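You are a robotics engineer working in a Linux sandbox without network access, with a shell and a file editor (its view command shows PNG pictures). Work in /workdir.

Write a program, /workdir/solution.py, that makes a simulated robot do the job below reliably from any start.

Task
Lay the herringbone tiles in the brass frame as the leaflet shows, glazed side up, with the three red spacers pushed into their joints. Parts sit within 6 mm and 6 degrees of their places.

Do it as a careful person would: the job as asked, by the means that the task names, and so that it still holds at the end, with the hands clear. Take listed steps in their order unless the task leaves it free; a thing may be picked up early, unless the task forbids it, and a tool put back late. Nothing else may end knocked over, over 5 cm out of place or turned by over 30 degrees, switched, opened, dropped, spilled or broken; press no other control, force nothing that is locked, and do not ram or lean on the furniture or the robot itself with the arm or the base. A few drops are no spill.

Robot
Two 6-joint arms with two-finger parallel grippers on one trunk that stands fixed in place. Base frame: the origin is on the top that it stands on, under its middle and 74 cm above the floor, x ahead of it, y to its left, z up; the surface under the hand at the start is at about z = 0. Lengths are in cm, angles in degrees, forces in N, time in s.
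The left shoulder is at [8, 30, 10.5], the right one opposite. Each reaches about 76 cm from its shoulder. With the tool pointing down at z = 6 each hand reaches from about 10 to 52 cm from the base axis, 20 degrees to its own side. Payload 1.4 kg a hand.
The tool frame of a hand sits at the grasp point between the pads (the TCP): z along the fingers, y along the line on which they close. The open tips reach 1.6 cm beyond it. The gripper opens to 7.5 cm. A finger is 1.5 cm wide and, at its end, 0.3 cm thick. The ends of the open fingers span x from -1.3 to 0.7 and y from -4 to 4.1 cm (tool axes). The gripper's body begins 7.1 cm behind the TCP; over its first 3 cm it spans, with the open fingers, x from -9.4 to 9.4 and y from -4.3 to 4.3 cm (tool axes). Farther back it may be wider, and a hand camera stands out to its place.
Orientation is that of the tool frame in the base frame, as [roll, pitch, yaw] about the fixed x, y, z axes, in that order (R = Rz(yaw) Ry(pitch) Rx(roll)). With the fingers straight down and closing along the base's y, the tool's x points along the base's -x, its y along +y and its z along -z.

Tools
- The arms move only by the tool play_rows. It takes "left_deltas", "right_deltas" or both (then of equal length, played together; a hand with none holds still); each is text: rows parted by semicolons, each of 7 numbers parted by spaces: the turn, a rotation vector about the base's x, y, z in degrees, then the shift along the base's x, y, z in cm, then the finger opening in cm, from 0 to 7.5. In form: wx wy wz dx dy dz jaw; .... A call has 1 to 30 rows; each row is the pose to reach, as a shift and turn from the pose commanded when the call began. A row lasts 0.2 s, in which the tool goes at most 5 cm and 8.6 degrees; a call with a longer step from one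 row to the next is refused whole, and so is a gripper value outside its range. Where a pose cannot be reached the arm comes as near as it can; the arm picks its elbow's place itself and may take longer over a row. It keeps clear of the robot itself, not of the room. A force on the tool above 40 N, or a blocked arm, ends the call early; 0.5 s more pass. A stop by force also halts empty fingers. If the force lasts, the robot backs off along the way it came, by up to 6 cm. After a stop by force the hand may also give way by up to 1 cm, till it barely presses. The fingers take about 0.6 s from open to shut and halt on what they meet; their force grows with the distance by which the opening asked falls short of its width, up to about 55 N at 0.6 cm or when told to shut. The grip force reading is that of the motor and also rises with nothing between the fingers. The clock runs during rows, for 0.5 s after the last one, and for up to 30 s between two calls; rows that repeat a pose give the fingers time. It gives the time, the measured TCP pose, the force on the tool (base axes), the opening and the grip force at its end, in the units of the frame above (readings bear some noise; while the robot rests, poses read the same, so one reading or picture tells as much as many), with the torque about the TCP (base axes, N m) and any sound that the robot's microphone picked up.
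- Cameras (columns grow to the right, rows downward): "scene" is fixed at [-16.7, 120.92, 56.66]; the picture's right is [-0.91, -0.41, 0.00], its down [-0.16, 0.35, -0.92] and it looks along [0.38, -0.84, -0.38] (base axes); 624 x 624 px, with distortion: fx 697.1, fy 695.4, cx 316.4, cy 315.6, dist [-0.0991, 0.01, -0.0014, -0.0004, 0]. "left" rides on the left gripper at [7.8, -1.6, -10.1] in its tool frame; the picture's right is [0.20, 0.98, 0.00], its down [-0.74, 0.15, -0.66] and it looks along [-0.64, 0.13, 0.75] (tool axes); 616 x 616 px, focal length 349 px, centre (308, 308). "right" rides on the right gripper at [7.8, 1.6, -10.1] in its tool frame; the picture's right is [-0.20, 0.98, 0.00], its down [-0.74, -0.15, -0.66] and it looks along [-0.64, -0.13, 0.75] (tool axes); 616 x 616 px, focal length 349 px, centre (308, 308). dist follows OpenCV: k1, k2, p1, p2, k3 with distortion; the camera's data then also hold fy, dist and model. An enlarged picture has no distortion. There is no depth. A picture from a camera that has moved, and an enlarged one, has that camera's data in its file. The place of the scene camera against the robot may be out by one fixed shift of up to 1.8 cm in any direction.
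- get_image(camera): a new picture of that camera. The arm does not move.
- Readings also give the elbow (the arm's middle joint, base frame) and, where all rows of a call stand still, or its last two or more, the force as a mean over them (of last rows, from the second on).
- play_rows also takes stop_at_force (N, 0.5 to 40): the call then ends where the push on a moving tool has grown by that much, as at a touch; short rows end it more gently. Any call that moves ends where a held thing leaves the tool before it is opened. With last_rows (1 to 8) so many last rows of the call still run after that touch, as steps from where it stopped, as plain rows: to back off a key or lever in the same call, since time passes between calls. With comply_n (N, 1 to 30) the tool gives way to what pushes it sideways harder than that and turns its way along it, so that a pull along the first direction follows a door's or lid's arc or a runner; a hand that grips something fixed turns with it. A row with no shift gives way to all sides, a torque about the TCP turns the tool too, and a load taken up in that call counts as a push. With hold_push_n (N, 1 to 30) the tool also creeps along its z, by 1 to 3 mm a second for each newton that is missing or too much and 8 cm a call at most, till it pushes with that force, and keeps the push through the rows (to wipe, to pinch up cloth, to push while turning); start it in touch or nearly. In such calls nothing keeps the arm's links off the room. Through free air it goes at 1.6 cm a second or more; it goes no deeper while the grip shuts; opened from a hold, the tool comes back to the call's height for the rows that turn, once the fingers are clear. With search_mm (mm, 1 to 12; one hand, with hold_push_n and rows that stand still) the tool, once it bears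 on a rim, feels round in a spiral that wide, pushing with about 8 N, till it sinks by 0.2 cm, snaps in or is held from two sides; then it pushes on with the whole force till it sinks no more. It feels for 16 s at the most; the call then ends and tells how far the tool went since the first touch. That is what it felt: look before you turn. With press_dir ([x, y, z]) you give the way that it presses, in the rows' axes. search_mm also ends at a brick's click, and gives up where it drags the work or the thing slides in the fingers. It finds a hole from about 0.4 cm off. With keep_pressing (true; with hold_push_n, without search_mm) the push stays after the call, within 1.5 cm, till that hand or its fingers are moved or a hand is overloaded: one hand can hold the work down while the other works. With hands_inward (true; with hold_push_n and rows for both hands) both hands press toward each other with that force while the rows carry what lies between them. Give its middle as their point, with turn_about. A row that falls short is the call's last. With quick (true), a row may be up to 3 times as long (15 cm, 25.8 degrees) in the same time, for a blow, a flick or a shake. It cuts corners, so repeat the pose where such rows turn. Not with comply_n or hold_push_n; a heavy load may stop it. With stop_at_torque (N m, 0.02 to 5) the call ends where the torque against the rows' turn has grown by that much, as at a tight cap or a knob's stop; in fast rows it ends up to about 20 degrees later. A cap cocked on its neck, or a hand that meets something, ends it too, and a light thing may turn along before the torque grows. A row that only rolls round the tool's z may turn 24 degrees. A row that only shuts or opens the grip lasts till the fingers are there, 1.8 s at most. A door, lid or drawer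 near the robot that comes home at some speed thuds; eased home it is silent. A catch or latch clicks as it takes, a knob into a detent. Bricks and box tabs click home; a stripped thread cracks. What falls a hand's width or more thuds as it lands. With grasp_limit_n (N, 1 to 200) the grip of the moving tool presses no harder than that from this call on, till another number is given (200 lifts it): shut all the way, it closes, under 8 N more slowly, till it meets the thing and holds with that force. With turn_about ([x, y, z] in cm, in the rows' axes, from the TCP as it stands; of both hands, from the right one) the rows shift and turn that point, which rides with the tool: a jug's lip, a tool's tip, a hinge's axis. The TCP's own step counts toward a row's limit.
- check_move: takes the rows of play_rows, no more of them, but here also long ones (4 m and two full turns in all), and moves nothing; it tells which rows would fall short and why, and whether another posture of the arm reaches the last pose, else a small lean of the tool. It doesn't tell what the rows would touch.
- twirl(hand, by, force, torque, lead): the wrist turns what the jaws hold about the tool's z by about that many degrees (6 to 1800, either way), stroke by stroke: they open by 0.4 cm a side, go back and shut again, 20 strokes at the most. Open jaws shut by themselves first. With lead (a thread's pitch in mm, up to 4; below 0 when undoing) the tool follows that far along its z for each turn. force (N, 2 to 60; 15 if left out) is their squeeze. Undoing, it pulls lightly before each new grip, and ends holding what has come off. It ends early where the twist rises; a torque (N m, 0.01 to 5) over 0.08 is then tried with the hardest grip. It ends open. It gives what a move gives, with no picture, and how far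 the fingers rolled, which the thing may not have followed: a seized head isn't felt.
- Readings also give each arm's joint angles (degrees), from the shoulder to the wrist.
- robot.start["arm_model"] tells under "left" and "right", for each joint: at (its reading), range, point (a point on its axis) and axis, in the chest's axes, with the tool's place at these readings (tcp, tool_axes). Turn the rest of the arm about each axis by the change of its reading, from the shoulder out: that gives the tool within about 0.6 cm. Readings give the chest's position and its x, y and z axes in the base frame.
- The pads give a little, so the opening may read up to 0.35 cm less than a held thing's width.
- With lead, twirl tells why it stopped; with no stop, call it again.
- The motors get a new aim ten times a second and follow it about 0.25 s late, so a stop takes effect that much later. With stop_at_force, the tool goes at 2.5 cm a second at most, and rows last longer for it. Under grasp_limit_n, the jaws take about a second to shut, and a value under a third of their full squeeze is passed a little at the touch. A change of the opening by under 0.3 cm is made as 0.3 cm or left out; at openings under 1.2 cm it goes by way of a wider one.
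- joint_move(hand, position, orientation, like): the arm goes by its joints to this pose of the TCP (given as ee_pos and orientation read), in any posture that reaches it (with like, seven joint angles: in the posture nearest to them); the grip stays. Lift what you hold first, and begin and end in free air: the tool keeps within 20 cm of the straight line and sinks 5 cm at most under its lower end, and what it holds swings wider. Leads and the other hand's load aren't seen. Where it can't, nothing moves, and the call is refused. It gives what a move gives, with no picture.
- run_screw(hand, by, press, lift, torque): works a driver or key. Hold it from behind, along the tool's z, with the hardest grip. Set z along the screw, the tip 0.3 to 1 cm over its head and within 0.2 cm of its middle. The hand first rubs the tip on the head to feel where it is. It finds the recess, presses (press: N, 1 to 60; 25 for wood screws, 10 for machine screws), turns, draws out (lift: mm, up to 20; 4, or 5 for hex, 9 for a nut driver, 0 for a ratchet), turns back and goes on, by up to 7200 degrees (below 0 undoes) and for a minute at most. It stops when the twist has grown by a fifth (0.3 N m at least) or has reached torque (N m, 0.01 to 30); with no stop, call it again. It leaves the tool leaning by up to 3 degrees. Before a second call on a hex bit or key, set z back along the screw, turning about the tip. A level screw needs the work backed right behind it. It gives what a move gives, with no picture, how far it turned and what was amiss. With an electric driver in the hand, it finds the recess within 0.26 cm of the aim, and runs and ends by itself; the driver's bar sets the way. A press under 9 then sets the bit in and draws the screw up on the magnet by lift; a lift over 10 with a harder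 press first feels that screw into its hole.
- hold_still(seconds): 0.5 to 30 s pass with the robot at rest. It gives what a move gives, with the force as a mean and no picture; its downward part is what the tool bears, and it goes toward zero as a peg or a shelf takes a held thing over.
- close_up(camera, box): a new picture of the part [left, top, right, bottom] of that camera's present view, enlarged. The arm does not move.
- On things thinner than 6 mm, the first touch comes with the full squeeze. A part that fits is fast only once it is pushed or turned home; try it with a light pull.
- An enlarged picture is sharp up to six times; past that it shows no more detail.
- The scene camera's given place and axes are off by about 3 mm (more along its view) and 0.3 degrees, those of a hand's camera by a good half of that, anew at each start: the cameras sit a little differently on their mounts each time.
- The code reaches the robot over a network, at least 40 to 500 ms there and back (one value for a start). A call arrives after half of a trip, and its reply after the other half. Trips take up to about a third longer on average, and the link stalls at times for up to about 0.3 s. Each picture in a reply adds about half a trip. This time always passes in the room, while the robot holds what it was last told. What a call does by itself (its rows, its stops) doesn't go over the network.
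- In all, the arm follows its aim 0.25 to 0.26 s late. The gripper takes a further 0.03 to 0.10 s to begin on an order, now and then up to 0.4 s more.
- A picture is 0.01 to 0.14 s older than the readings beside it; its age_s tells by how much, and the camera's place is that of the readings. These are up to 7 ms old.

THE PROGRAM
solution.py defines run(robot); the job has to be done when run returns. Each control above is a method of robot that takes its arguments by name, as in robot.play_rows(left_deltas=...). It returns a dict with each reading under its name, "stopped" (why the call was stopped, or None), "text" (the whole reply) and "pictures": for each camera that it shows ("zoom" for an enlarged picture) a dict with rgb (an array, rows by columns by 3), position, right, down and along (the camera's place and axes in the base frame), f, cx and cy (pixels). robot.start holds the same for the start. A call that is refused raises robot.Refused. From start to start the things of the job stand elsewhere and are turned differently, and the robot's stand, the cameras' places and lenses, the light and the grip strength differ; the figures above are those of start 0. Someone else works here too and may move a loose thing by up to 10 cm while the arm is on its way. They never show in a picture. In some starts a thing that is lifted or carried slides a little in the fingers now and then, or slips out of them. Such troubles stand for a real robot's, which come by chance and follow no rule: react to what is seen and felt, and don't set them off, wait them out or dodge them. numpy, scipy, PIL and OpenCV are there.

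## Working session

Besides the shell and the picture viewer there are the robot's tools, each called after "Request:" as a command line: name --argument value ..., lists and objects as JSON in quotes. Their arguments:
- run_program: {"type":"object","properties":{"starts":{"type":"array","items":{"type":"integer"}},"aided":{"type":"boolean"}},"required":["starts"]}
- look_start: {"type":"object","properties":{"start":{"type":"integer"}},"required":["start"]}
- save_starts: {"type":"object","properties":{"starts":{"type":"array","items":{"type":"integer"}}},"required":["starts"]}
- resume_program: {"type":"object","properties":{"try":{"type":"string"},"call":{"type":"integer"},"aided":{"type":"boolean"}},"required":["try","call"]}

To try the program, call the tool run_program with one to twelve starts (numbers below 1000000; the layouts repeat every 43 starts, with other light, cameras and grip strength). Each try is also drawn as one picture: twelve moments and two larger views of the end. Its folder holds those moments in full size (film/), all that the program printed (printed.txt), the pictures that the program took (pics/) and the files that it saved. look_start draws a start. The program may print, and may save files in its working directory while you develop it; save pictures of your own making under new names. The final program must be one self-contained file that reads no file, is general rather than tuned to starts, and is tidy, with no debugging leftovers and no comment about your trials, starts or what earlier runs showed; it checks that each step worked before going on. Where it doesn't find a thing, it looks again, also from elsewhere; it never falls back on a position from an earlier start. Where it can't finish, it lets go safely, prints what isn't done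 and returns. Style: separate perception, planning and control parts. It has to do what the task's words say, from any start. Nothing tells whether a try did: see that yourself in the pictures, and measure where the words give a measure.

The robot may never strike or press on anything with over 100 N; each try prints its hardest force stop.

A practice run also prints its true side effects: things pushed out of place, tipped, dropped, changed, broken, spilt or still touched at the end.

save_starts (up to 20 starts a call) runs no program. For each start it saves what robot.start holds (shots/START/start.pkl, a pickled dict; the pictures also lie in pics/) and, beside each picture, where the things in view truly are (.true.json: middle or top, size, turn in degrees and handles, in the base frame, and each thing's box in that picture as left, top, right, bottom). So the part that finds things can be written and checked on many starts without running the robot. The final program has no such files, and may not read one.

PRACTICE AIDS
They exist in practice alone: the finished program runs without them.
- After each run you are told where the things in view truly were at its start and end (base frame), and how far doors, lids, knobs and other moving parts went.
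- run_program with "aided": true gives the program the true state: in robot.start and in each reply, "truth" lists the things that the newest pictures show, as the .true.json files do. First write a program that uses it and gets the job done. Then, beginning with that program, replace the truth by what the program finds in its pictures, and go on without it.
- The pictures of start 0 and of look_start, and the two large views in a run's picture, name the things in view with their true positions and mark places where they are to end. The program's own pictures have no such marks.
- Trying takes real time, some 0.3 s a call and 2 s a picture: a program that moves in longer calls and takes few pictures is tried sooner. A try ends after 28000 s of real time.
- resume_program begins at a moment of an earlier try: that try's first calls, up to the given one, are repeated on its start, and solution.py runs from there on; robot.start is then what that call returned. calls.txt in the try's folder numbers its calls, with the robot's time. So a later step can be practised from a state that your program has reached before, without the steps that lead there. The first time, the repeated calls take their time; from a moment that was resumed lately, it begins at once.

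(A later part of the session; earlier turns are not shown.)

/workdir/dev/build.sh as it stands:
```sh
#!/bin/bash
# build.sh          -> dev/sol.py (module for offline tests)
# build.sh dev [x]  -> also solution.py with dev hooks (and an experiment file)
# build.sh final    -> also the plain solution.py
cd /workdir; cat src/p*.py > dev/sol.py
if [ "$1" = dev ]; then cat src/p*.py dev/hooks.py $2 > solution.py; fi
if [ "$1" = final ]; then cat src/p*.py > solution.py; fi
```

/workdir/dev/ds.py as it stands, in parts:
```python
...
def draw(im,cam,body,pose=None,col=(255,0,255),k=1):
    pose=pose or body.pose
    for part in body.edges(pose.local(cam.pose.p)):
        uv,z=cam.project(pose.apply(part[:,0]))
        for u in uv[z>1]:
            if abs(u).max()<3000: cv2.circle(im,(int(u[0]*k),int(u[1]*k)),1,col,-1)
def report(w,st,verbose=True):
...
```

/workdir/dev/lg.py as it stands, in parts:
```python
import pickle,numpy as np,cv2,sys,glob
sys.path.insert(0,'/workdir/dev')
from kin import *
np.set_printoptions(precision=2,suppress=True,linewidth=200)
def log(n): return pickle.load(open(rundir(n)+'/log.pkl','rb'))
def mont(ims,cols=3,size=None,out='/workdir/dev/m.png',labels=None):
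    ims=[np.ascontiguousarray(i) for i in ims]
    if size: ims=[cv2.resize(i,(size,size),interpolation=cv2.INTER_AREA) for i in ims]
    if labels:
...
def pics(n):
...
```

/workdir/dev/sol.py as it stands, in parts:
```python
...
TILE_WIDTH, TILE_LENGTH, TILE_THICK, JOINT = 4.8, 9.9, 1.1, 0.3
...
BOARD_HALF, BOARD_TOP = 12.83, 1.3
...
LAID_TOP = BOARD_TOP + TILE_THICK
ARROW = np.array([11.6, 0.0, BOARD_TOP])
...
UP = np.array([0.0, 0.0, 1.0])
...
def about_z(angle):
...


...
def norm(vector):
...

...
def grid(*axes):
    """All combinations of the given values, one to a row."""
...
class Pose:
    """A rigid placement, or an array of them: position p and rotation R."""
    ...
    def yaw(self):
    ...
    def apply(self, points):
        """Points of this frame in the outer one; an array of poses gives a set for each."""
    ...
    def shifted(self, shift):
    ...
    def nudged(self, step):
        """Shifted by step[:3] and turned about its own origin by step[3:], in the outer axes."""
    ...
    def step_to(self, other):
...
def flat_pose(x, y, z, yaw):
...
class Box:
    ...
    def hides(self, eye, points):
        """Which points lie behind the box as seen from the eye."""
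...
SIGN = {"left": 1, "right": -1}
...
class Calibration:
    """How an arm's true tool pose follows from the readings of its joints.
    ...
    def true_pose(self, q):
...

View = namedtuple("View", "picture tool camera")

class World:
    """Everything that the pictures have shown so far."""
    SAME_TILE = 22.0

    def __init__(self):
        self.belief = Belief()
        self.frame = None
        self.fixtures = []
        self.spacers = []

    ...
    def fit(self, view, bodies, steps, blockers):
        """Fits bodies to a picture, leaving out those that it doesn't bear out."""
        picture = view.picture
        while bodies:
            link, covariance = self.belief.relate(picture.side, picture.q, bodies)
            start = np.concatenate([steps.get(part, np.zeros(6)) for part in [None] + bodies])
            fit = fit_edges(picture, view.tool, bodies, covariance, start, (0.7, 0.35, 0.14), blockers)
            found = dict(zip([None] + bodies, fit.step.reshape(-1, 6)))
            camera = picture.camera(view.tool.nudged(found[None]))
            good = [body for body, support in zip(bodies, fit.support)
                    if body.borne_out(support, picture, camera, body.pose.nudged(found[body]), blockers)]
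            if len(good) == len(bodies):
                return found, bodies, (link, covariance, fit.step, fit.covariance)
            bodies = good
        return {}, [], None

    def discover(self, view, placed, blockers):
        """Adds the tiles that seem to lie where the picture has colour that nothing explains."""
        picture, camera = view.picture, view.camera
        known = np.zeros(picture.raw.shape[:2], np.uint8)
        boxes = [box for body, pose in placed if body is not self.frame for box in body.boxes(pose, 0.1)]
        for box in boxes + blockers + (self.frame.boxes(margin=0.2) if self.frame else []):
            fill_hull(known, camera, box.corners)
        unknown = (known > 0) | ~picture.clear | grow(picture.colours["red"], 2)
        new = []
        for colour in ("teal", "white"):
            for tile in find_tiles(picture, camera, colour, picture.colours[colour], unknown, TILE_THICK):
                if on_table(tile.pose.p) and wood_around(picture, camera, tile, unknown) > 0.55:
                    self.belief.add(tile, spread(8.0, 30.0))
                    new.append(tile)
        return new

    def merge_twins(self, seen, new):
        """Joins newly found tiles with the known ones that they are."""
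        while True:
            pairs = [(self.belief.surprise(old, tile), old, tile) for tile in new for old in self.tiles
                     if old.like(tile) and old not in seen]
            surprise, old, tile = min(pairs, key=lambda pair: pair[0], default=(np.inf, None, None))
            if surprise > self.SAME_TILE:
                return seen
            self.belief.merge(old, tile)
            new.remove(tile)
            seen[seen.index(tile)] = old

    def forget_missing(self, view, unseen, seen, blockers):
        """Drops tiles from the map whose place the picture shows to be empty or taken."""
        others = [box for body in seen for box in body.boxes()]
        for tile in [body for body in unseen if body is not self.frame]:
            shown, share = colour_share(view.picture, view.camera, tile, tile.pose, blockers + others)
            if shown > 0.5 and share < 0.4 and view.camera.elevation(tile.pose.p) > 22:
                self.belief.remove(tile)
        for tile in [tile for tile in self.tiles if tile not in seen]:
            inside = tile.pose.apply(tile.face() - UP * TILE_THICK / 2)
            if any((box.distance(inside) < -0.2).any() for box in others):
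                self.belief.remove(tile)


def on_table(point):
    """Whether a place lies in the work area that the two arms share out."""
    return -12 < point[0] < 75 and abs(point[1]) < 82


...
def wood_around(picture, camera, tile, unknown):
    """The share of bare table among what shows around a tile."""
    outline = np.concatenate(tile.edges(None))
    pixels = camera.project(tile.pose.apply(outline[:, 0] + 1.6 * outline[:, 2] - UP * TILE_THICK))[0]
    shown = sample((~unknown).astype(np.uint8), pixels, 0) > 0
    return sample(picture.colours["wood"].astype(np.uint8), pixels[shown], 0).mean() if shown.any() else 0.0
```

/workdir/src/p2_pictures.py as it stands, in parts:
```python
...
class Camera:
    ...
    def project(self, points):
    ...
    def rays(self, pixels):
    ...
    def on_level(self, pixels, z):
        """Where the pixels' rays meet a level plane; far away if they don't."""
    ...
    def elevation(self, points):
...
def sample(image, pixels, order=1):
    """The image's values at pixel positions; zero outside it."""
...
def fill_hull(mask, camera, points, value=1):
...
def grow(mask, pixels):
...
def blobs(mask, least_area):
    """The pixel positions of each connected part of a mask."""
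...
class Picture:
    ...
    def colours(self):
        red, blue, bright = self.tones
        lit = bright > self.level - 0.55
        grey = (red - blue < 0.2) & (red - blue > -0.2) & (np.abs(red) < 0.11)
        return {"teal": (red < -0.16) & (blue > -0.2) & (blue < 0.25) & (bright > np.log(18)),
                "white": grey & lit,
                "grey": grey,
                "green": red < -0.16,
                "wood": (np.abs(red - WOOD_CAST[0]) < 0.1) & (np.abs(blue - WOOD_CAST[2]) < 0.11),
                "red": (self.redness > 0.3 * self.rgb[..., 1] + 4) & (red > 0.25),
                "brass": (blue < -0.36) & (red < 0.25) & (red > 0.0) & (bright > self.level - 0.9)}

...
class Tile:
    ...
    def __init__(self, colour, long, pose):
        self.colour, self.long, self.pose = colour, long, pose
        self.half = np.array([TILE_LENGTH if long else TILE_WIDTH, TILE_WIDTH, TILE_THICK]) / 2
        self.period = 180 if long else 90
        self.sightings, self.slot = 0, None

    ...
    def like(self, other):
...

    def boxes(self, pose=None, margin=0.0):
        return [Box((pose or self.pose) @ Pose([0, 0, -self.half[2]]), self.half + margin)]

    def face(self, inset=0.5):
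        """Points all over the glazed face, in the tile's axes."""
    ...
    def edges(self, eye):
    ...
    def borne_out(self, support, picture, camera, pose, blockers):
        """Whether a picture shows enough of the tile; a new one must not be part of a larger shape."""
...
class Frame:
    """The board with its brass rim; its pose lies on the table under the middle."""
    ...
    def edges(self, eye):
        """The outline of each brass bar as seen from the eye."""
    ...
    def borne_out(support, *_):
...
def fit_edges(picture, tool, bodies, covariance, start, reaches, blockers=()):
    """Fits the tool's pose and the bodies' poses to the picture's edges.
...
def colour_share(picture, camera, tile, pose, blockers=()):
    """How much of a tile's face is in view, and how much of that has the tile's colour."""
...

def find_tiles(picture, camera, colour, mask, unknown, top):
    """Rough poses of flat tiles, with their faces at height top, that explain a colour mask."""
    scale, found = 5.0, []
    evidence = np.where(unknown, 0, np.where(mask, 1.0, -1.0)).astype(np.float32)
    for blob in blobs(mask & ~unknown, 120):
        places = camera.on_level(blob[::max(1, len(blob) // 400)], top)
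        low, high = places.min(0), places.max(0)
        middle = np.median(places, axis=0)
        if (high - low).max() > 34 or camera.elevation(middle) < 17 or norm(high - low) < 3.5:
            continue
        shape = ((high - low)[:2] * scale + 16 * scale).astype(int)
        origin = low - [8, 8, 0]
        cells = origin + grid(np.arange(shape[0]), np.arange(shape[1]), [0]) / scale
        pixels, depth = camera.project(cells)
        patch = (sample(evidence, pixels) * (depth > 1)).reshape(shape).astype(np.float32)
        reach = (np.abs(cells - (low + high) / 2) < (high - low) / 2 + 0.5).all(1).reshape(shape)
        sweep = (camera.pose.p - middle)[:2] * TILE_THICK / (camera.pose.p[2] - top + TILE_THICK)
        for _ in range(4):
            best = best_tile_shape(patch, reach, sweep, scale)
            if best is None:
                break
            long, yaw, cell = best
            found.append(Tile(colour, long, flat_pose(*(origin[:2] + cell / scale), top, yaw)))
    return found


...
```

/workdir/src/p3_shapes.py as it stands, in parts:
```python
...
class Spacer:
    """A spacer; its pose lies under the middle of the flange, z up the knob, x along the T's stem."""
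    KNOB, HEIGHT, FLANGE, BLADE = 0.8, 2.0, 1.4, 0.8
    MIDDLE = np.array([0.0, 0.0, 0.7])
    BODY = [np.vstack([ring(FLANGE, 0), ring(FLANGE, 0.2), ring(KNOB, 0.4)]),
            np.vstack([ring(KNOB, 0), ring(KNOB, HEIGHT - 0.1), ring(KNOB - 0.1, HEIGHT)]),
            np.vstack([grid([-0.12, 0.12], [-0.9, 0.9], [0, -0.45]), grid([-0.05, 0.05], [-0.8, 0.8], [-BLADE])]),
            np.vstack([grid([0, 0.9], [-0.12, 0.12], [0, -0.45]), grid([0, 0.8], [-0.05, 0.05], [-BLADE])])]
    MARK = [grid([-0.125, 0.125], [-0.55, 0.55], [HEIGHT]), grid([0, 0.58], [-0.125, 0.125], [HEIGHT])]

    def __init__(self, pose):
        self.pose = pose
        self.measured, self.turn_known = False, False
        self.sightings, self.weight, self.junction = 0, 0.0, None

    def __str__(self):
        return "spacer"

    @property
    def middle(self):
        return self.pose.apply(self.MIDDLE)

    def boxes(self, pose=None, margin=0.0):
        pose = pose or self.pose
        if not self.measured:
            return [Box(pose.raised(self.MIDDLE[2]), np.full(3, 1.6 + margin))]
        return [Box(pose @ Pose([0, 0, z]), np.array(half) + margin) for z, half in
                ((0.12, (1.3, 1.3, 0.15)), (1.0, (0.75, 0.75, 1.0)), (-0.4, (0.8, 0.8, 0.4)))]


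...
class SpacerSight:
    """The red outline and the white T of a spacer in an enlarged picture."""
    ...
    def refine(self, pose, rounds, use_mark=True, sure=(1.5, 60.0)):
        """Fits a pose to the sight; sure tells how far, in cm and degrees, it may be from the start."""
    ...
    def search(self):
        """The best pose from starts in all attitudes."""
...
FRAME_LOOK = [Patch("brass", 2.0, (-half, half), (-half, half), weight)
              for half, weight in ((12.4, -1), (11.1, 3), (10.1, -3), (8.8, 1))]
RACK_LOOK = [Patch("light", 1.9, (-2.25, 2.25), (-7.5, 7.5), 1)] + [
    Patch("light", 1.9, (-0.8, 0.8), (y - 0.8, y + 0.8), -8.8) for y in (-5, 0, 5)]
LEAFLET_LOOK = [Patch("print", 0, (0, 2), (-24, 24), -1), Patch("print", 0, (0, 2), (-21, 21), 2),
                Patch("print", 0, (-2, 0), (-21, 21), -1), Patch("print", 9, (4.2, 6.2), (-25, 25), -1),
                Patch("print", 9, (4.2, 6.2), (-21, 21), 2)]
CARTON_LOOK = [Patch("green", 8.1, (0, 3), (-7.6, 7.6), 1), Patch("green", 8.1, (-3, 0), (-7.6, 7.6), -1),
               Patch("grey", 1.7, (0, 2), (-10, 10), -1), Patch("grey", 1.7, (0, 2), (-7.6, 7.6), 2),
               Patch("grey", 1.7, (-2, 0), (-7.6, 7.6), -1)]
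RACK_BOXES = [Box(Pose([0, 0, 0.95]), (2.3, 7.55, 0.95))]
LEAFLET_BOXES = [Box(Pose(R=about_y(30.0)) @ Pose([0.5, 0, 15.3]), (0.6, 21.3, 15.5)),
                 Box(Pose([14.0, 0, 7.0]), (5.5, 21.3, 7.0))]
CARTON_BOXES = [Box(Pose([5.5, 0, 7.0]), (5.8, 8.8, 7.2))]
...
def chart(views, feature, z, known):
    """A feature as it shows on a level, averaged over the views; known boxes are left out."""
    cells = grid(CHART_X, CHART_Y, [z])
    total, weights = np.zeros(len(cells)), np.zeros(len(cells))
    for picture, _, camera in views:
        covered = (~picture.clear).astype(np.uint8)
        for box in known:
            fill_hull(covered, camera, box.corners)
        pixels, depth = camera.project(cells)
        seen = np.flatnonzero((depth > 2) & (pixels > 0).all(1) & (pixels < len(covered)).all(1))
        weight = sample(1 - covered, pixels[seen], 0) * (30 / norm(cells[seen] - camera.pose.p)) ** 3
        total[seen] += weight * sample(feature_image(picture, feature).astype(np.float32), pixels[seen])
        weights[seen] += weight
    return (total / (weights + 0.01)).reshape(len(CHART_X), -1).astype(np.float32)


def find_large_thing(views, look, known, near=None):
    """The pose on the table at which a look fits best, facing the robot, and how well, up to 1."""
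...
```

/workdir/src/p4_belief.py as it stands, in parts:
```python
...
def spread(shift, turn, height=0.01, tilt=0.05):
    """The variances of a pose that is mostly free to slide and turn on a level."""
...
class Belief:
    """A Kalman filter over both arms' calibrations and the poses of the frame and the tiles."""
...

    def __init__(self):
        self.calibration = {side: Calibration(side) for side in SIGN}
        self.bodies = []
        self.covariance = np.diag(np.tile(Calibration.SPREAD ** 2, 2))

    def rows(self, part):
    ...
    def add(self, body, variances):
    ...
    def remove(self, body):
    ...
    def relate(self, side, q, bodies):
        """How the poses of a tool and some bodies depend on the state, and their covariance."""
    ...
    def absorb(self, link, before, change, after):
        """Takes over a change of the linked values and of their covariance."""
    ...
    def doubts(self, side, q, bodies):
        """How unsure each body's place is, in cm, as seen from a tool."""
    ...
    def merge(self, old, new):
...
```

View /workdir/dev/m.png

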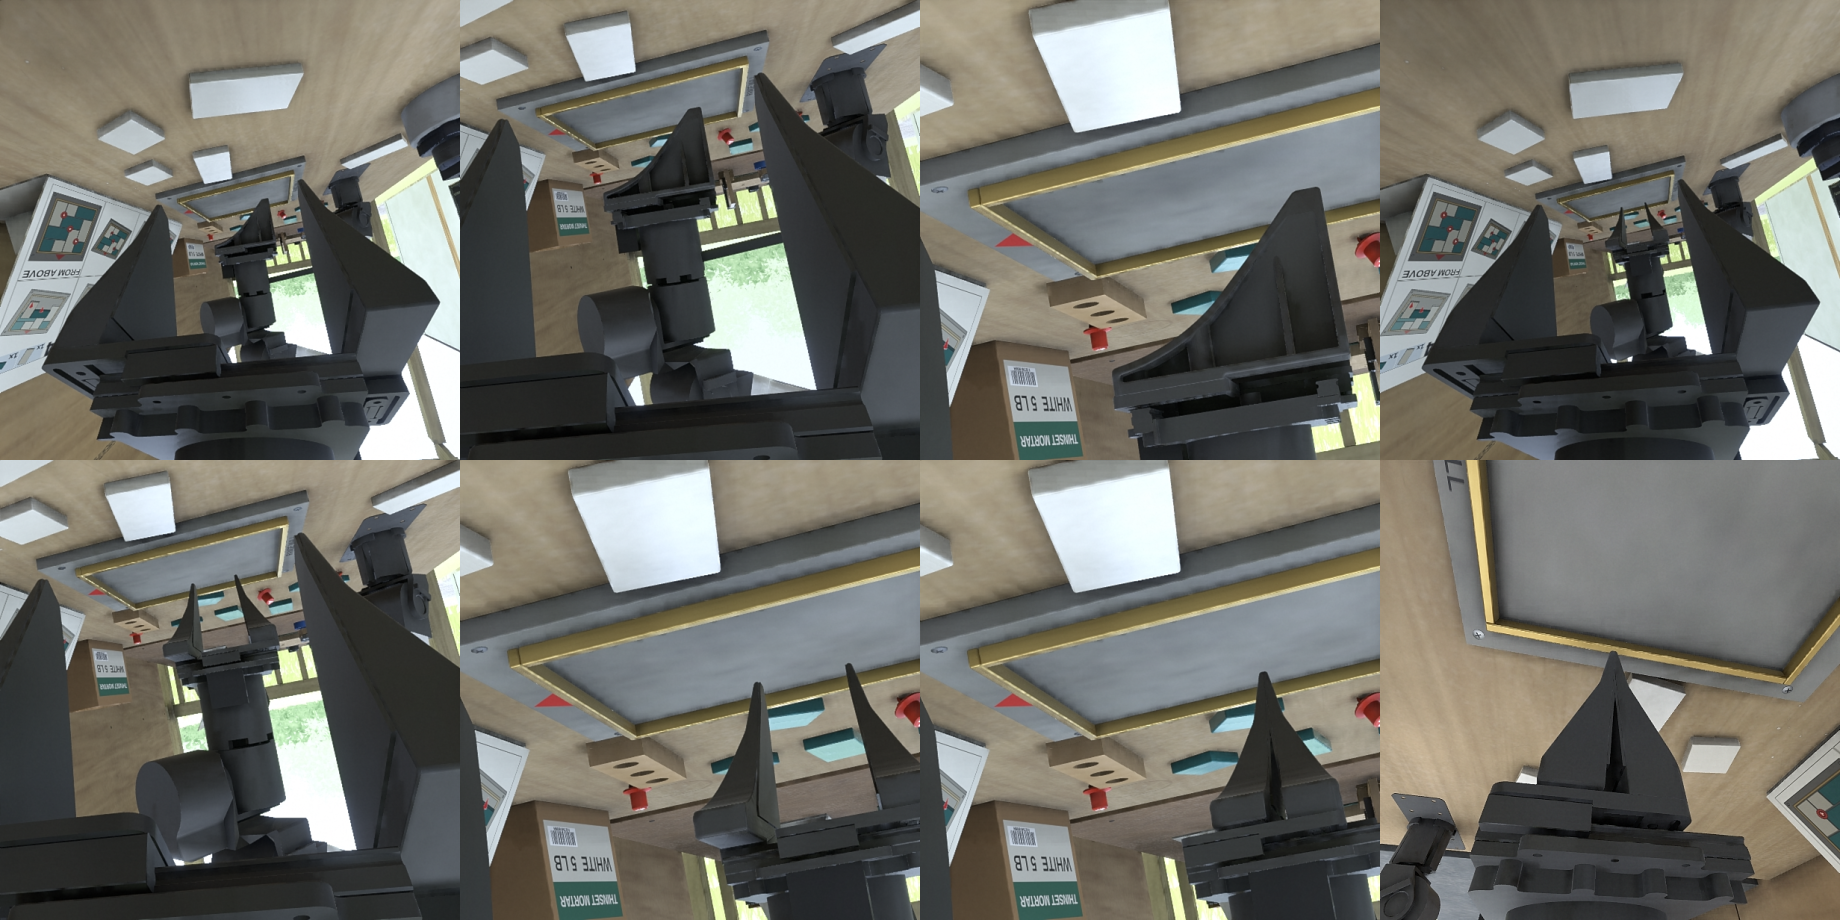

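```bash
cd /workdir; cat > src/p5_world.py <<'E'

# ======================================================================================
# Perception: the map of the table
# ======================================================================================

View = namedtuple("View", "picture tool camera")
ARROW_CORNERS = grid([10.7, 12.9], [-2.0, 2.0], [BOARD_TOP]) * np.array([[1, 1, 1], [1, 1, 1], [1, 0.15, 1], [1, 0.15, 1]])


class World:
    """Everything that the pictures have shown so far."""
    SAME_TILE = 22.0

    def __init__(self):
        self.belief = Belief()
        self.frame = None
        self.fixtures, self.spacers, self.decoys = [], [], []
        self.table = None
        self.surveyed = False

    @property
    def tiles(self):
        return [body for body in self.belief.bodies if isinstance(body, Tile)]

    def obstacles(self, without=()):
        things = [thing for thing in self.belief.bodies + self.spacers if thing not in without]
        return self.fixtures + [box for thing in things for box in thing.boxes()]

    def ground(self, point, without=()):
        """The height of the board, rack or flat tile at a place; zero on the bare table."""
        tops = [box.corners[:, 2].max() for box in self.obstacles(self.spacers + list(without))
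                if box.half[0] > 1 and box.distance([*point[:2], box.pose.p[2]]) < 0.1]
        return max([top for top in tops if top < 4], default=0.0)

    def survey(self, pictures):
        """Builds the map from pictures of the whole table; tells whether the frame is in it."""
        self.belief, self.frame, self.fixtures, self.spacers = Belief(), None, [], []
        for picture in pictures:
            self.digest(picture)
        if not self.find_large_things([self.predict(picture) for picture in pictures]):
            return False
        self.belief = Belief(self.belief.calibration)
        self.belief.add(self.frame, spread(2.0, 3.0))
        for picture in pictures + pictures:
            self.digest(picture)
        self.find_large_things([self.predict(picture) for picture in pictures])
        corners = np.vstack([box.corners for box in self.obstacles(self.spacers)] + [np.zeros((1, 3))])
        self.table = cv2.convexHull(corners[:, :2].astype(np.float32))
        self.surveyed = True
        return True

    def find_large_things(self, views):
        if self.frame is None:
            pose, score = find_large_thing(views, FRAME_LOOK, [])
            if score < 0.35:
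                return False
            turns = [pose @ Pose(R=about_z(yaw)) for yaw in (0.0, 90.0, -90.0, 180.0)]
            self.frame = Frame(max(turns, key=lambda turned: sum(red_at(view, turned.apply(ARROW)) for view in views)))
        known = self.frame.boxes(margin=0.3) + [box for tile in self.tiles if tile.sightings > 1 for box in tile.boxes()]
        self.fixtures = []
        for look, boxes, least in ((LEAFLET_LOOK, LEAFLET_BOXES, 0.4), (CARTON_LOOK, CARTON_BOXES, 0.4),
                                   (RACK_LOOK, RACK_BOXES, 0.18)):
            pose, score = find_large_thing(views, look, known + self.fixtures,
                                           self.frame.pose.p if look is RACK_LOOK else None)
            if score > least:
                self.fixtures += [Box(pose @ box.pose, box.half) for box in boxes]
        return True

    def predict(self, picture):
        return view_of(picture, self.belief.calibration[picture.side].true_pose(picture.q))

    def digest(self, picture, held=None):
        """Brings the map up to date with a picture; gives its view and the things seen in it."""
        guess = self.predict(picture)
        carried = held.boxes(guess.tool @ held.pose, 0.15) if held else []
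        blockers = self.fixtures + carried
        bodies = self.belief.bodies
        near = [body for body, doubt in zip(bodies, self.belief.doubts(picture.side, picture.q, bodies))
                if (doubt < 1.3 or body is self.frame) and in_sight(guess, body)]
        steps, seen, result = self.fit(guess, near, {}, blockers)
        new = self.discover(view_of(picture, guess.tool.nudged(steps.get(None, np.zeros(6)))),
                            [box for body in seen if body is not self.frame
                             for box in body.boxes(body.pose.nudged(steps[body]), 0.1)] + blockers)
        if new:
            steps, seen, result = self.fit(guess, seen + new, steps, blockers)
        view = view_of(picture, guess.tool.nudged(steps.get(None, np.zeros(6))))
        before = self.frame.pose if self.frame else None
        if result:
            self.belief.absorb(*result)
        for tile in new:
            if tile not in seen:
                self.belief.remove(tile)
        seen = self.merge_twins(seen, [tile for tile in new if tile in seen])
        for body in seen:
            body.sightings += 1
        self.forget_missing(view, [body for body in near if body not in seen], seen, blockers)
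        self.level_tiles(seen)
        if self.frame:
            self.drift(self.frame.pose @ before.inverse)
            seen += self.note_spacers(view, held.boxes(view.tool @ held.pose, 0.4) if held else [])
        return view, seen

    def drift(self, move):
        """Keeps the things outside the filter in their places relative to the frame."""
        for thing in self.fixtures + self.spacers:
            thing.pose = move @ thing.pose

    def fit(self, view, bodies, steps, blockers):
        """Fits bodies to a picture, leaving out those that it doesn't bear out."""
        picture = view.picture
        while bodies:
            link, covariance = self.belief.relate(picture.side, picture.q, bodies)
            start = np.concatenate([steps.get(part, np.zeros(6)) for part in [None] + bodies])
            fit = fit_edges(picture, view.tool, bodies, covariance, start, (0.7, 0.35, 0.14), blockers)
            found = dict(zip([None] + bodies, fit.step.reshape(-1, 6)))
            camera = picture.camera(view.tool.nudged(found[None]))
            good = [body for body, support in zip(bodies, fit.support)
                    if body.borne_out(support, picture, camera, body.pose.nudged(found[body]), blockers)]
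            if len(good) == len(bodies):
                return found, bodies, (link, covariance, fit.step, fit.covariance)
            bodies = good
        return {}, [], None

    def discover(self, view, explained):
        """Adds the tiles that seem to lie where the picture has colour that nothing explains."""
        picture, camera, colours = view.picture, view.camera, view.picture.colours
        unknown = covered(view, explained) | ~picture.clear | grow(colours["red"], 2)
        board = covered(view, self.frame.boxes(margin=0.2) if self.frame else [])
        masks = {"teal": colours["teal"], "white": np.where(board, colours["bright"], colours["white"])}

        def face_level(pixel):
            return TILE_THICK + self.ground(camera.on_level(pixel, LAID_TOP), [t for t in self.tiles if not t.slot])

        new = []
        for colour, mask in masks.items():
            for tile in find_tiles(camera, colour, mask, unknown, face_level):
                raised = tile.pose.p[2] > TILE_THICK + 0.1
                if not on_table(tile.pose.p) or (raised and not self.surveyed):
                    continue
                if raised or wood_around(picture, camera, tile, unknown | board) > (0.3 if self.frame else 0.55):
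                    tile.flat = not self.surveyed
                    self.belief.add(tile, spread(8.0, 30.0) if tile.flat else spread(8.0, 30.0, 0.6, 8.0))
                    new.append(tile)
        return new

    def merge_twins(self, seen, new):
        """Joins newly found tiles with the known ones that they are."""
        while True:
            pairs = [(self.belief.surprise(old, tile), old, tile) for tile in new for old in self.tiles
                     if old.like(tile) and old not in seen]
            surprise, old, tile = min(pairs, key=lambda pair: pair[0], default=(np.inf, None, None))
            if surprise > self.SAME_TILE:
                return seen
            self.belief.merge(old, tile)
            new.remove(tile)
            seen[seen.index(tile)] = old

    def forget_missing(self, view, unseen, seen, blockers):
        """Drops tiles from the map whose place the picture shows to be empty or taken."""
        others = [box for body in seen for box in body.boxes()]
        for tile in [body for body in unseen if body is not self.frame]:
            shown, share = colour_share(view.picture, view.camera, tile, tile.pose, blockers + others)
            if shown > 0.5 and share < 0.4 and view.camera.elevation(tile.pose.p) > 22:
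                self.belief.remove(tile)
        for tile in [tile for tile in self.tiles if tile not in seen]:
            inside = tile.pose.apply(tile.face() - UP * TILE_THICK / 2)
            if any((box.distance(inside) < -0.35).any() for box in others):
                self.belief.remove(tile)

    def level_tiles(self, seen):
        """Takes a tile to lie flat once its estimate agrees with that."""
        for tile in [body for body in seen if body is not self.frame and not body.flat]:
            tile.flat = self.belief.try_level(tile, TILE_THICK + self.ground(tile.pose.p, [tile]))

    def arrow(self, view):
        mask = np.zeros(view.picture.raw.shape[:2], np.uint8)
        fill_hull(mask, view.camera, self.frame.pose.apply(ARROW_CORNERS))
        return grow(mask, 2)

    def note_spacers(self, view, carried):
        """Follows the red blobs that have a spacer's size; gives the spacers that show."""
        picture, camera = view.picture, view.camera
        unknown = ~picture.clear | covered(view, carried) | self.arrow(view)
        seen = []
        for blob in blobs(picture.colours["red"] & ~unknown, 14):
            centre = blob.mean(0)
            middle = camera.on_level(centre, 1.5 + self.ground(camera.on_level(centre, 2.6)))
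            distance, depth = norm(middle - camera.pose.p), camera.project(middle)[1]
            area = len(blob) * depth ** 3 / distance / camera.f ** 2
            if not (1.5 < area < 11 and on_table(middle) and camera.elevation(middle) > 13):
                continue
            if any(box.hides(camera.pose.p, middle) for box in self.fixtures) or any(
                    norm(decoy - middle) < 2.5 for decoy in self.decoys):
                continue
            misses = {spacer: norm(np.cross(spacer.middle - camera.pose.p, camera.rays(centre)))
                      for spacer in self.spacers if spacer not in seen and norm(spacer.middle - middle) < 5}
            spacer = min(misses, key=misses.get, default=None)
            if spacer is None or misses[spacer] > 1.9:
                spacer = Spacer(Pose(middle - Spacer.MIDDLE))
                self.spacers.append(spacer)
            spacer.sighted(middle, min(area, 5.0) ** 2 / distance ** 4)
            seen.append(spacer)
        for spacer in [spacer for spacer in self.spacers if spacer not in seen]:
            if self.shows_empty(view, spacer.middle, unknown):
                self.spacers.remove(spacer)
        return seen

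    def shows_empty(self, view, middle, unknown):
        """Whether a place is in plain view with nothing red about it."""
        points = middle + grid(*[[-0.9, 0, 0.9]] * 3)
        pixels, depth = view.camera.project(points)
        return (depth.min() > 2 and depth.max() < 50 and view.camera.elevation(middle) > 20
                and sample((~unknown).astype(np.uint8), pixels, 0).all()
                and not any(box.hides(view.camera.pose.p, middle + UP * 0.5) for box in self.fixtures)
                and sample(view.picture.colours["red"].astype(np.uint8), pixels, 0).mean() < 0.1)

    def measure_spacer(self, spacer, view):
        """Finds a resting spacer's full pose in an enlarged view; tells whether it is one."""
        sight = SpacerSight(view.picture, view.camera, spacer.middle, ~view.picture.clear | self.arrow(view))
        if not sight.shown:
            return False
        cost, pose = sight.refine(spacer.pose, 10) if spacer.turn_known else (np.inf, None)
        if cost > Spacer.GOOD_FIT:
            cost, pose = sight.search()
        if cost > Spacer.FAIR_FIT or not -0.8 < pose.apply(np.vstack(Spacer.BODY))[:, 2].min() < 3.2:
            return False
        spacer.pose, spacer.measured, spacer.turn_known = pose, True, len(sight.mark) > 10
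        return True


def view_of(picture, tool):
    return View(picture, tool, picture.camera(tool))


def covered(view, boxes):
    """The part of a view that some boxes take up."""
    mask = np.zeros(view.picture.raw.shape[:2], np.uint8)
    for box in boxes:
        fill_hull(mask, view.camera, box.corners)
    return mask > 0


def red_at(view, point):
    pixels, depth = view.camera.project(point + grid([-0.6, 0, 0.6], [-0.6, 0, 0.6], [0]))
    return (sample(view.picture.colours["red"].astype(np.uint8), pixels, 0) * (depth > 2)).mean()


def on_table(point):
    """Whether a place lies in the work area that the two arms share out."""
    return -12 < point[0] < 75 and abs(point[1]) < 82


def in_sight(view, body):
    pixels, depth = view.camera.project(body.pose.apply(np.concatenate(body.edges(UP))[::4, 0]))
    inside = (depth > 2) & (pixels > 0).all(1) & (pixels < len(view.picture.raw)).all(1)
    return inside.sum() > 3 and view.camera.elevation(body.pose.p) > 14 and norm(body.pose.p - view.camera.pose.p) < 75


def wood_around(picture, camera, tile, unknown):
    """The share of bare table among what shows around a tile."""
    border = np.concatenate(tile.edges(None))
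    pixels = camera.project(tile.pose.apply(border[:, 0] + 1.6 * border[:, 2] - UP * TILE_THICK))[0]
    shown = sample((~unknown).astype(np.uint8), pixels, 0) > 0
    return sample(picture.colours["wood"].astype(np.uint8), pixels[shown], 0).mean() if shown.any() else 0.0


def measure_held_tile(picture, tile):
    """Finds how a tile sits between the fingers; its pose is in the tool's axes."""
    covariance = np.diag(np.r_[[1e-3] * 6, 0.6, 0.08, 0.3, 1.5, 6.0, 1.5] ** 2)
    starts = [np.zeros(6)] + [np.array([x, 0, z, 0, pitch, 0]) for x, z, pitch in
                              grid([0, -1, 1], [0, 0.4], [0, -10, 10, -22, 22])[1:]]
    for start in starts:
        fit = fit_edges(picture, Pose(), [tile], covariance, np.r_[np.zeros(6), start], (0.6, 0.3, 0.12))
        pose, support = tile.pose.nudged(fit.step[6:]), fit.support[0]
        if support.share > 0.75 and tile.borne_out(support, picture, picture.camera(Pose()), pose, []):
            tile.pose = pose
            return True
    return False


def measure_held_spacer(picture, spacer):
    """Finds how a spacer sits between the fingers, from an enlarged picture."""
    sight = SpacerSight(picture, picture.camera(Pose()), spacer.middle, picture.fingers)
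    if not sight.shown:
        return False
    cost, pose = sight.refine(spacer.pose, 10, sure=(0.25, 10.0)) if spacer.turn_known else (np.inf, None)
    if cost > Spacer.GOOD_FIT:
        cost, pose = min((cost, pose), sight.search(), key=lambda rated: rated[0])
    if cost > Spacer.FAIR_FIT:
        return False
    spacer.pose, spacer.measured, spacer.turn_known = pose, True, len(sight.mark) > 10
    return True
E
python - <<'E'
import re
def sub(f,a,b):
    s=open(f).read(); assert a in s,(f,a); open(f,'w').write(s.replace(a,b))
p='/workdir/src/p2_pictures.py'
sub(p,'''                "grey": grey,
''','''                "bright": grey & (bright > self.level + 0.2),
                "grey": grey,
''')
sub(p,'''def find_tiles(picture, camera, colour, mask, unknown, top):
    """Rough poses of flat tiles, with their faces at height top, that explain a colour mask."""''','''def find_tiles(camera, colour, mask, unknown, face_level):
    """Rough poses of flat tiles that explain a colour mask; face_level gives their height by pixel."""''')
sub(p,'''        places = camera.on_level(blob[::max(1''','''        top = face_level(np.median(blob, axis=0))
        places = camera.on_level(blob[::max(1''')
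sub(p,"self.sightings, self.slot = 0, None","self.sightings, self.flat, self.slot = 0, True, None")
p='/workdir/src/p3_shapes.py'
sub(p,'''    MIDDLE = np.array''','''    GOOD_FIT, FAIR_FIT = 0.045, 0.1
    MIDDLE = np.array''')
sub(p,'''    def boxes(self, pose=None, margin=0.0):
        pose = pose or self.pose
        if not self.measured''','''    def sighted(self, middle, weight):
        """Takes a rough sighting into the mean of such, unless the pose has been measured."""
        self.sightings += 1
        if not self.measured:
            self.weight = 0.7 * self.weight + weight
            self.pose = self.pose.shifted((middle - self.middle) * weight / self.weight)

    def boxes(self, pose=None, margin=0.0):
        pose = pose or self.pose
        if not self.measured''')
sub(p,'''    for picture, _, camera in views:
        covered = (~picture.clear).astype(np.uint8)
        for box in known:
            fill_hull(covered, camera, box.corners)
        pixels, depth = camera.project(cells)
        seen = np.flatnonzero((depth > 2) & (pixels > 0).all(1) & (pixels < len(covered)).all(1))
        weight = sample(1 - covered, pixels[seen], 0)''','''    for view in views:
        picture, _, camera = view
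        shown = (picture.clear & ~covered(view, known)).astype(np.uint8)
        pixels, depth = camera.project(cells)
        seen = np.flatnonzero((depth > 2) & (pixels > 0).all(1) & (pixels < len(shown)).all(1))
        weight = sample(shown, pixels[seen], 0)''')
p='/workdir/src/p4_belief.py'
sub(p,'''    def __init__(self):
        self.calibration = {side: Calibration(side) for side in SIGN}
''','''    def __init__(self, calibration=None):
        self.calibration = calibration or {side: Calibration(side) for side in SIGN}
''')
s=open(p).read()+'''
    def try_level(self, tile, level):
        """Sets a tile flat with its face on a level, unless the estimate speaks against it."""
        link = np.zeros((3, len(self.covariance)))
        link[:, self.rows(tile)[2:5]] = np.eye(3)
        covariance = link @ self.covariance @ link.T + np.diag([0.01, 0.05, 0.05]) ** 2
        error = tile.pose.step_to(flat_pose(*tile.pose.p[:2], level, tile.pose.yaw))[2:5]
        if error @ np.linalg.solve(covariance + np.diag([0.1, 0.8, 0.8]) ** 2, error) > 12:
            return False
        self.absorb(link, covariance, error, np.zeros((3, 3)))
        return True
'''
open(p,'w').write(s)
E
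cd dev; ./build.sh; cat >> ds.py <<'E'
def report_sp(w,st):
    T=[t for t in things(st) if 'spacer' in t['name']]; out=[]
    for b in w.spacers:
        d,t=min([(norm(np.array(t['centre'][:2])-b.middle[:2]),i) for i,t in enumerate(T)],default=(99,0))
        out.append(('(%d) d=%s'%(b.sightings,(b.middle-T[t]['centre']).round(1))) if d<4 else 'EXTRA(%d) %s'%(b.sightings,b.middle.round(1)))
    print('   spacers',len(T),' | '.join(out))
E
cat > t1.py <<'E'
from ds import *
import time
for st in (7,15,36,41,28,10):
    P=survey((8,st)); w=World(); t=time.time()
    print(w.survey(P),len(w.fixtures),w.frame.pose.p,w.frame.pose.yaw.round(1),w.frame.sightings)
    report(w,st); report_sp(w,st); print('  t',round(time.time()-t,1),[w.belief.calibration[s].values[:9].round(1) for s in SIGN])
E
python t1.py
```

```text
True 4 [ 35.2  -25.06   0.01] 0.4 25
7 tL(15) d=-0.1,0.1 y=0 | tL(14) d=-0.1,0.1 y=0 | wL(16) d=0.3,-0.1 y=0 | ws(11) d=0.3,-0.2 y=0 | wL(10) d=0.4,-0.1 y=-0 | ws(12) d=0.3,-0.1 y=0 | tL(12) d=-0.2,-0.0 y=0 | ts(10) d=-0.3,0.2 y=0 | ts(6) d=0.1,0.3 y=0 | wL(3) d=0.4,-0.3 y=0
   spacers 3 (16) d=[-0.2 -0.1  0.1] | (14) d=[-0.3  0.1  0.1] | (7) d=[-0.   0.3  0. ]
  t 18.8 [array([-0.1,  0.3, -0.6,  1.1,  1.2,  9.3, -0.1,  0. ,  1.2]), array([ 0.5,  0.7, -0.7,  0. , -0.3,  0.2, -0.8, -0.3,  0.2])]
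True 4 [19.27  0.26  0.01] 1.5 20
15 ws(17) d=-0.4,0.4 y=2 | ws(11) d=0.1,0.4 y=1 | wL(12) d=-0.4,0.0 y=1 | wL(15) d=0.3,0.3 y=2 | ts(11) d=-1.2,0.4 y=1 | tL(14) d=-1.6,0.4 y=1 | ts(10) d=-1.9,0.4 y=1 | wL(4) d=-0.4,-0.3 y=2 | MISSED long teal tile [1.0, 11.8, 0.6] | MISSED long teal tile [-4.5, 21.5, 0.6]
   spacers 3 (13) d=[-1.9  1.   0.1] | (16) d=[-0.9  0.2  0.1] | (12) d=[-1.   0.2  0.1]
  t 18.2 [array([-1.9,  0.1, -0.3,  3.1, -1.5, -0.3, -0.5,  1. ,  2.5]), array([ 1.5,  0.3, -0.6, -0.8, -0.6, -1. , -0.6,  0.7,  1.7])]
True 4 [35.5  25.25 -0.01] 1.0 24
36 ts(14) d=0.2,0.3 y=1 | tL(8) d=-0.1,0.7 y=1 | wL(16) d=0.7,-0.0 y=1 | EXTRA square white tile(15) [40.4  7.2  1.1] | ws(13) d=1.0,0.3 y=1 | EXTRA long white tile(18) [16.  -6.6  1.1] | wL(12) d=0.5,-0.2 y=1 | tL(11) d=0.1,0.1 y=0 | tL(8) d=-0.3,0.3 y=1 | ts(6) d=0.0,0.8 y=1
   spacers 3 (10) d=[-0.5  0.5  0.3] | (14) d=[-0.3 -0.   0.3] | (12) d=[-0.4 -0.1  0.3]
  t 16.7 [array([-1.9,  0.2, -0.5, -0. , -3. ,  1.4, -0.3, -0.3,  1.5]), array([ 1.7,  0.4, -0.3, -4.1,  1.6, -1.8, -0.8,  1.2,  2. ])]
True 4 [33.81 24.95 -0.01] -0.1 24
41 ts(8) d=-1.2,0.1 y=-0 | wL(14) d=-1.3,-0.1 y=0 | wL(16) d=-1.3,-0.1 y=-0 | EXTRA square white tile(10) [40.4 -3.7  1.1] | wL(15) d=-1.3,-0.1 y=-0 | ws(9) d=-1.3,-0.2 y=0 | tL(8) d=-1.2,0.1 y=-1 | ts(4) d=-1.2,0.2 y=1 | tL(8) d=-1.2,0.1 y=0 | EXTRA square teal tile(1) [18.2 37.7  1.1] | MISSED long teal tile [20.1, 40.2, 0.6]
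   spacers 2 EXTRA(12) [41.8 50.4  1.5] | (12) d=[-1.3 -0.1  0.3] | (14) d=[-1.3 -0.2  0.3]
  t 17.2 [array([-0.1,  0.5, -0.5,  3. , -1.2,  0.4, -0.9,  0.2,  1.7]), array([-0.7, -0.3, -0.4,  3. , -1.4, -1.5,  0.3,  1.1,  1.9])]
True 4 [36.4  -4.54  0.02] 0.8 20
28 tL(16) d=1.0,0.7 y=1 | tL(13) d=0.8,0.8 y=1 | ts(12) d=0.9,1.0 y=1 | tL(12) d=1.0,0.9 y=1 | ws(16) d=1.6,0.4 y=1 | wL(11) d=1.7,0.7 y=0 | ws(19) d=1.2,0.3 y=1 | wL(10) d=1.5,0.1 y=0 | ts(10) d=0.6,0.5 y=1 | wL(7) d=1.8,0.1 y=0
   spacers 3 (12) d=[0.7 0.7 0.1] | (14) d=[0.4 0.8 0.3] | (14) d=[ 0.7 -0.1  0.5]
  t 16.6 [array([-0.8, -0. , -0.3, -2.1,  0.2,  2.1, -0.2,  0.1,  0.8]), array([-0.2,  0.3, -0. , -4. , -2.2,  0.4, -0.2, -0.4,  0.9])]
True 4 [34.42 15.23  0.01] 0.9 22
10 tL(21) d=-0.9,0.4 y=1 | tL(11) d=-1.2,0.6 y=0 | wL(16) d=-0.2,-0.1 y=1 | wL(14) d=-0.4,0.1 y=0 | wL(10) d=-0.4,0.3 y=1 | ws(16) d=-0.2,0.1 y=1 | ws(12) d=-0.5,-0.3 y=1 | ts(12) d=-0.7,-0.2 y=1 | tL(15) d=-1.0,0.2 y=0 | ts(9) d=-1.1,0.8 y=1
   spacers 3 (14) d=[-1.   0.3  0.1] | (16) d=[-1.2  0.3  0.3] | (14) d=[-1.4  0.5  0.1]
  t 15.5 [array([-1.2,  0.6, -0.2,  2.4, -0.8,  0.9, -0.7, -0.3,  2.1]), array([ 1.3, -0.2,  0.1, -0.7,  1. , -3.1, -0.1,  0.4,  2.2])]
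```

```bash
cd /workdir/dev; cat >> ds.py <<'E'
def overlay(view,bodies,k=1):
    im=cv2.resize(view.picture.raw,None,fx=k,fy=k,interpolation=cv2.INTER_CUBIC)
    e=cv2.resize((view.picture.clear^grow(view.picture.clear,1)).astype(np.uint8),None,fx=k,fy=k,interpolation=0)>0; im[e]=(255,255,0)
    for b in bodies:
        if isinstance(b,Spacer):
            for p in Spacer.BODY+Spacer.MARK:
                uv,d=view.camera.project(b.pose.apply(p))
                if d.min()>1: cv2.polylines(im,[cv2.convexHull(((uv*k-.5)*16).astype(np.int32))],True,(0,255,0),1,cv2.LINE_AA,4)
        else: draw(im,view.camera,b,k=k)
    return im
E
cat > t6.py <<'E'
from ds import *
P=survey((8,41)); w=World(); D=w.digest; ims=[]
def dg(p,h=None):
    b=set(w.tiles); v,s=D(p,h)
    if w.frame and (b-set(w.tiles)): print(P.index(p),[str(x) for x in b-set(w.tiles)]); ims.append(overlay(v,s))
    return v,s
w.digest=dg; w.survey(P); mont(ims[:3],3)
E
python t6.py
```

```text
14 ['long teal tile']
8 ['square teal tile']
14 ['long teal tile']
```

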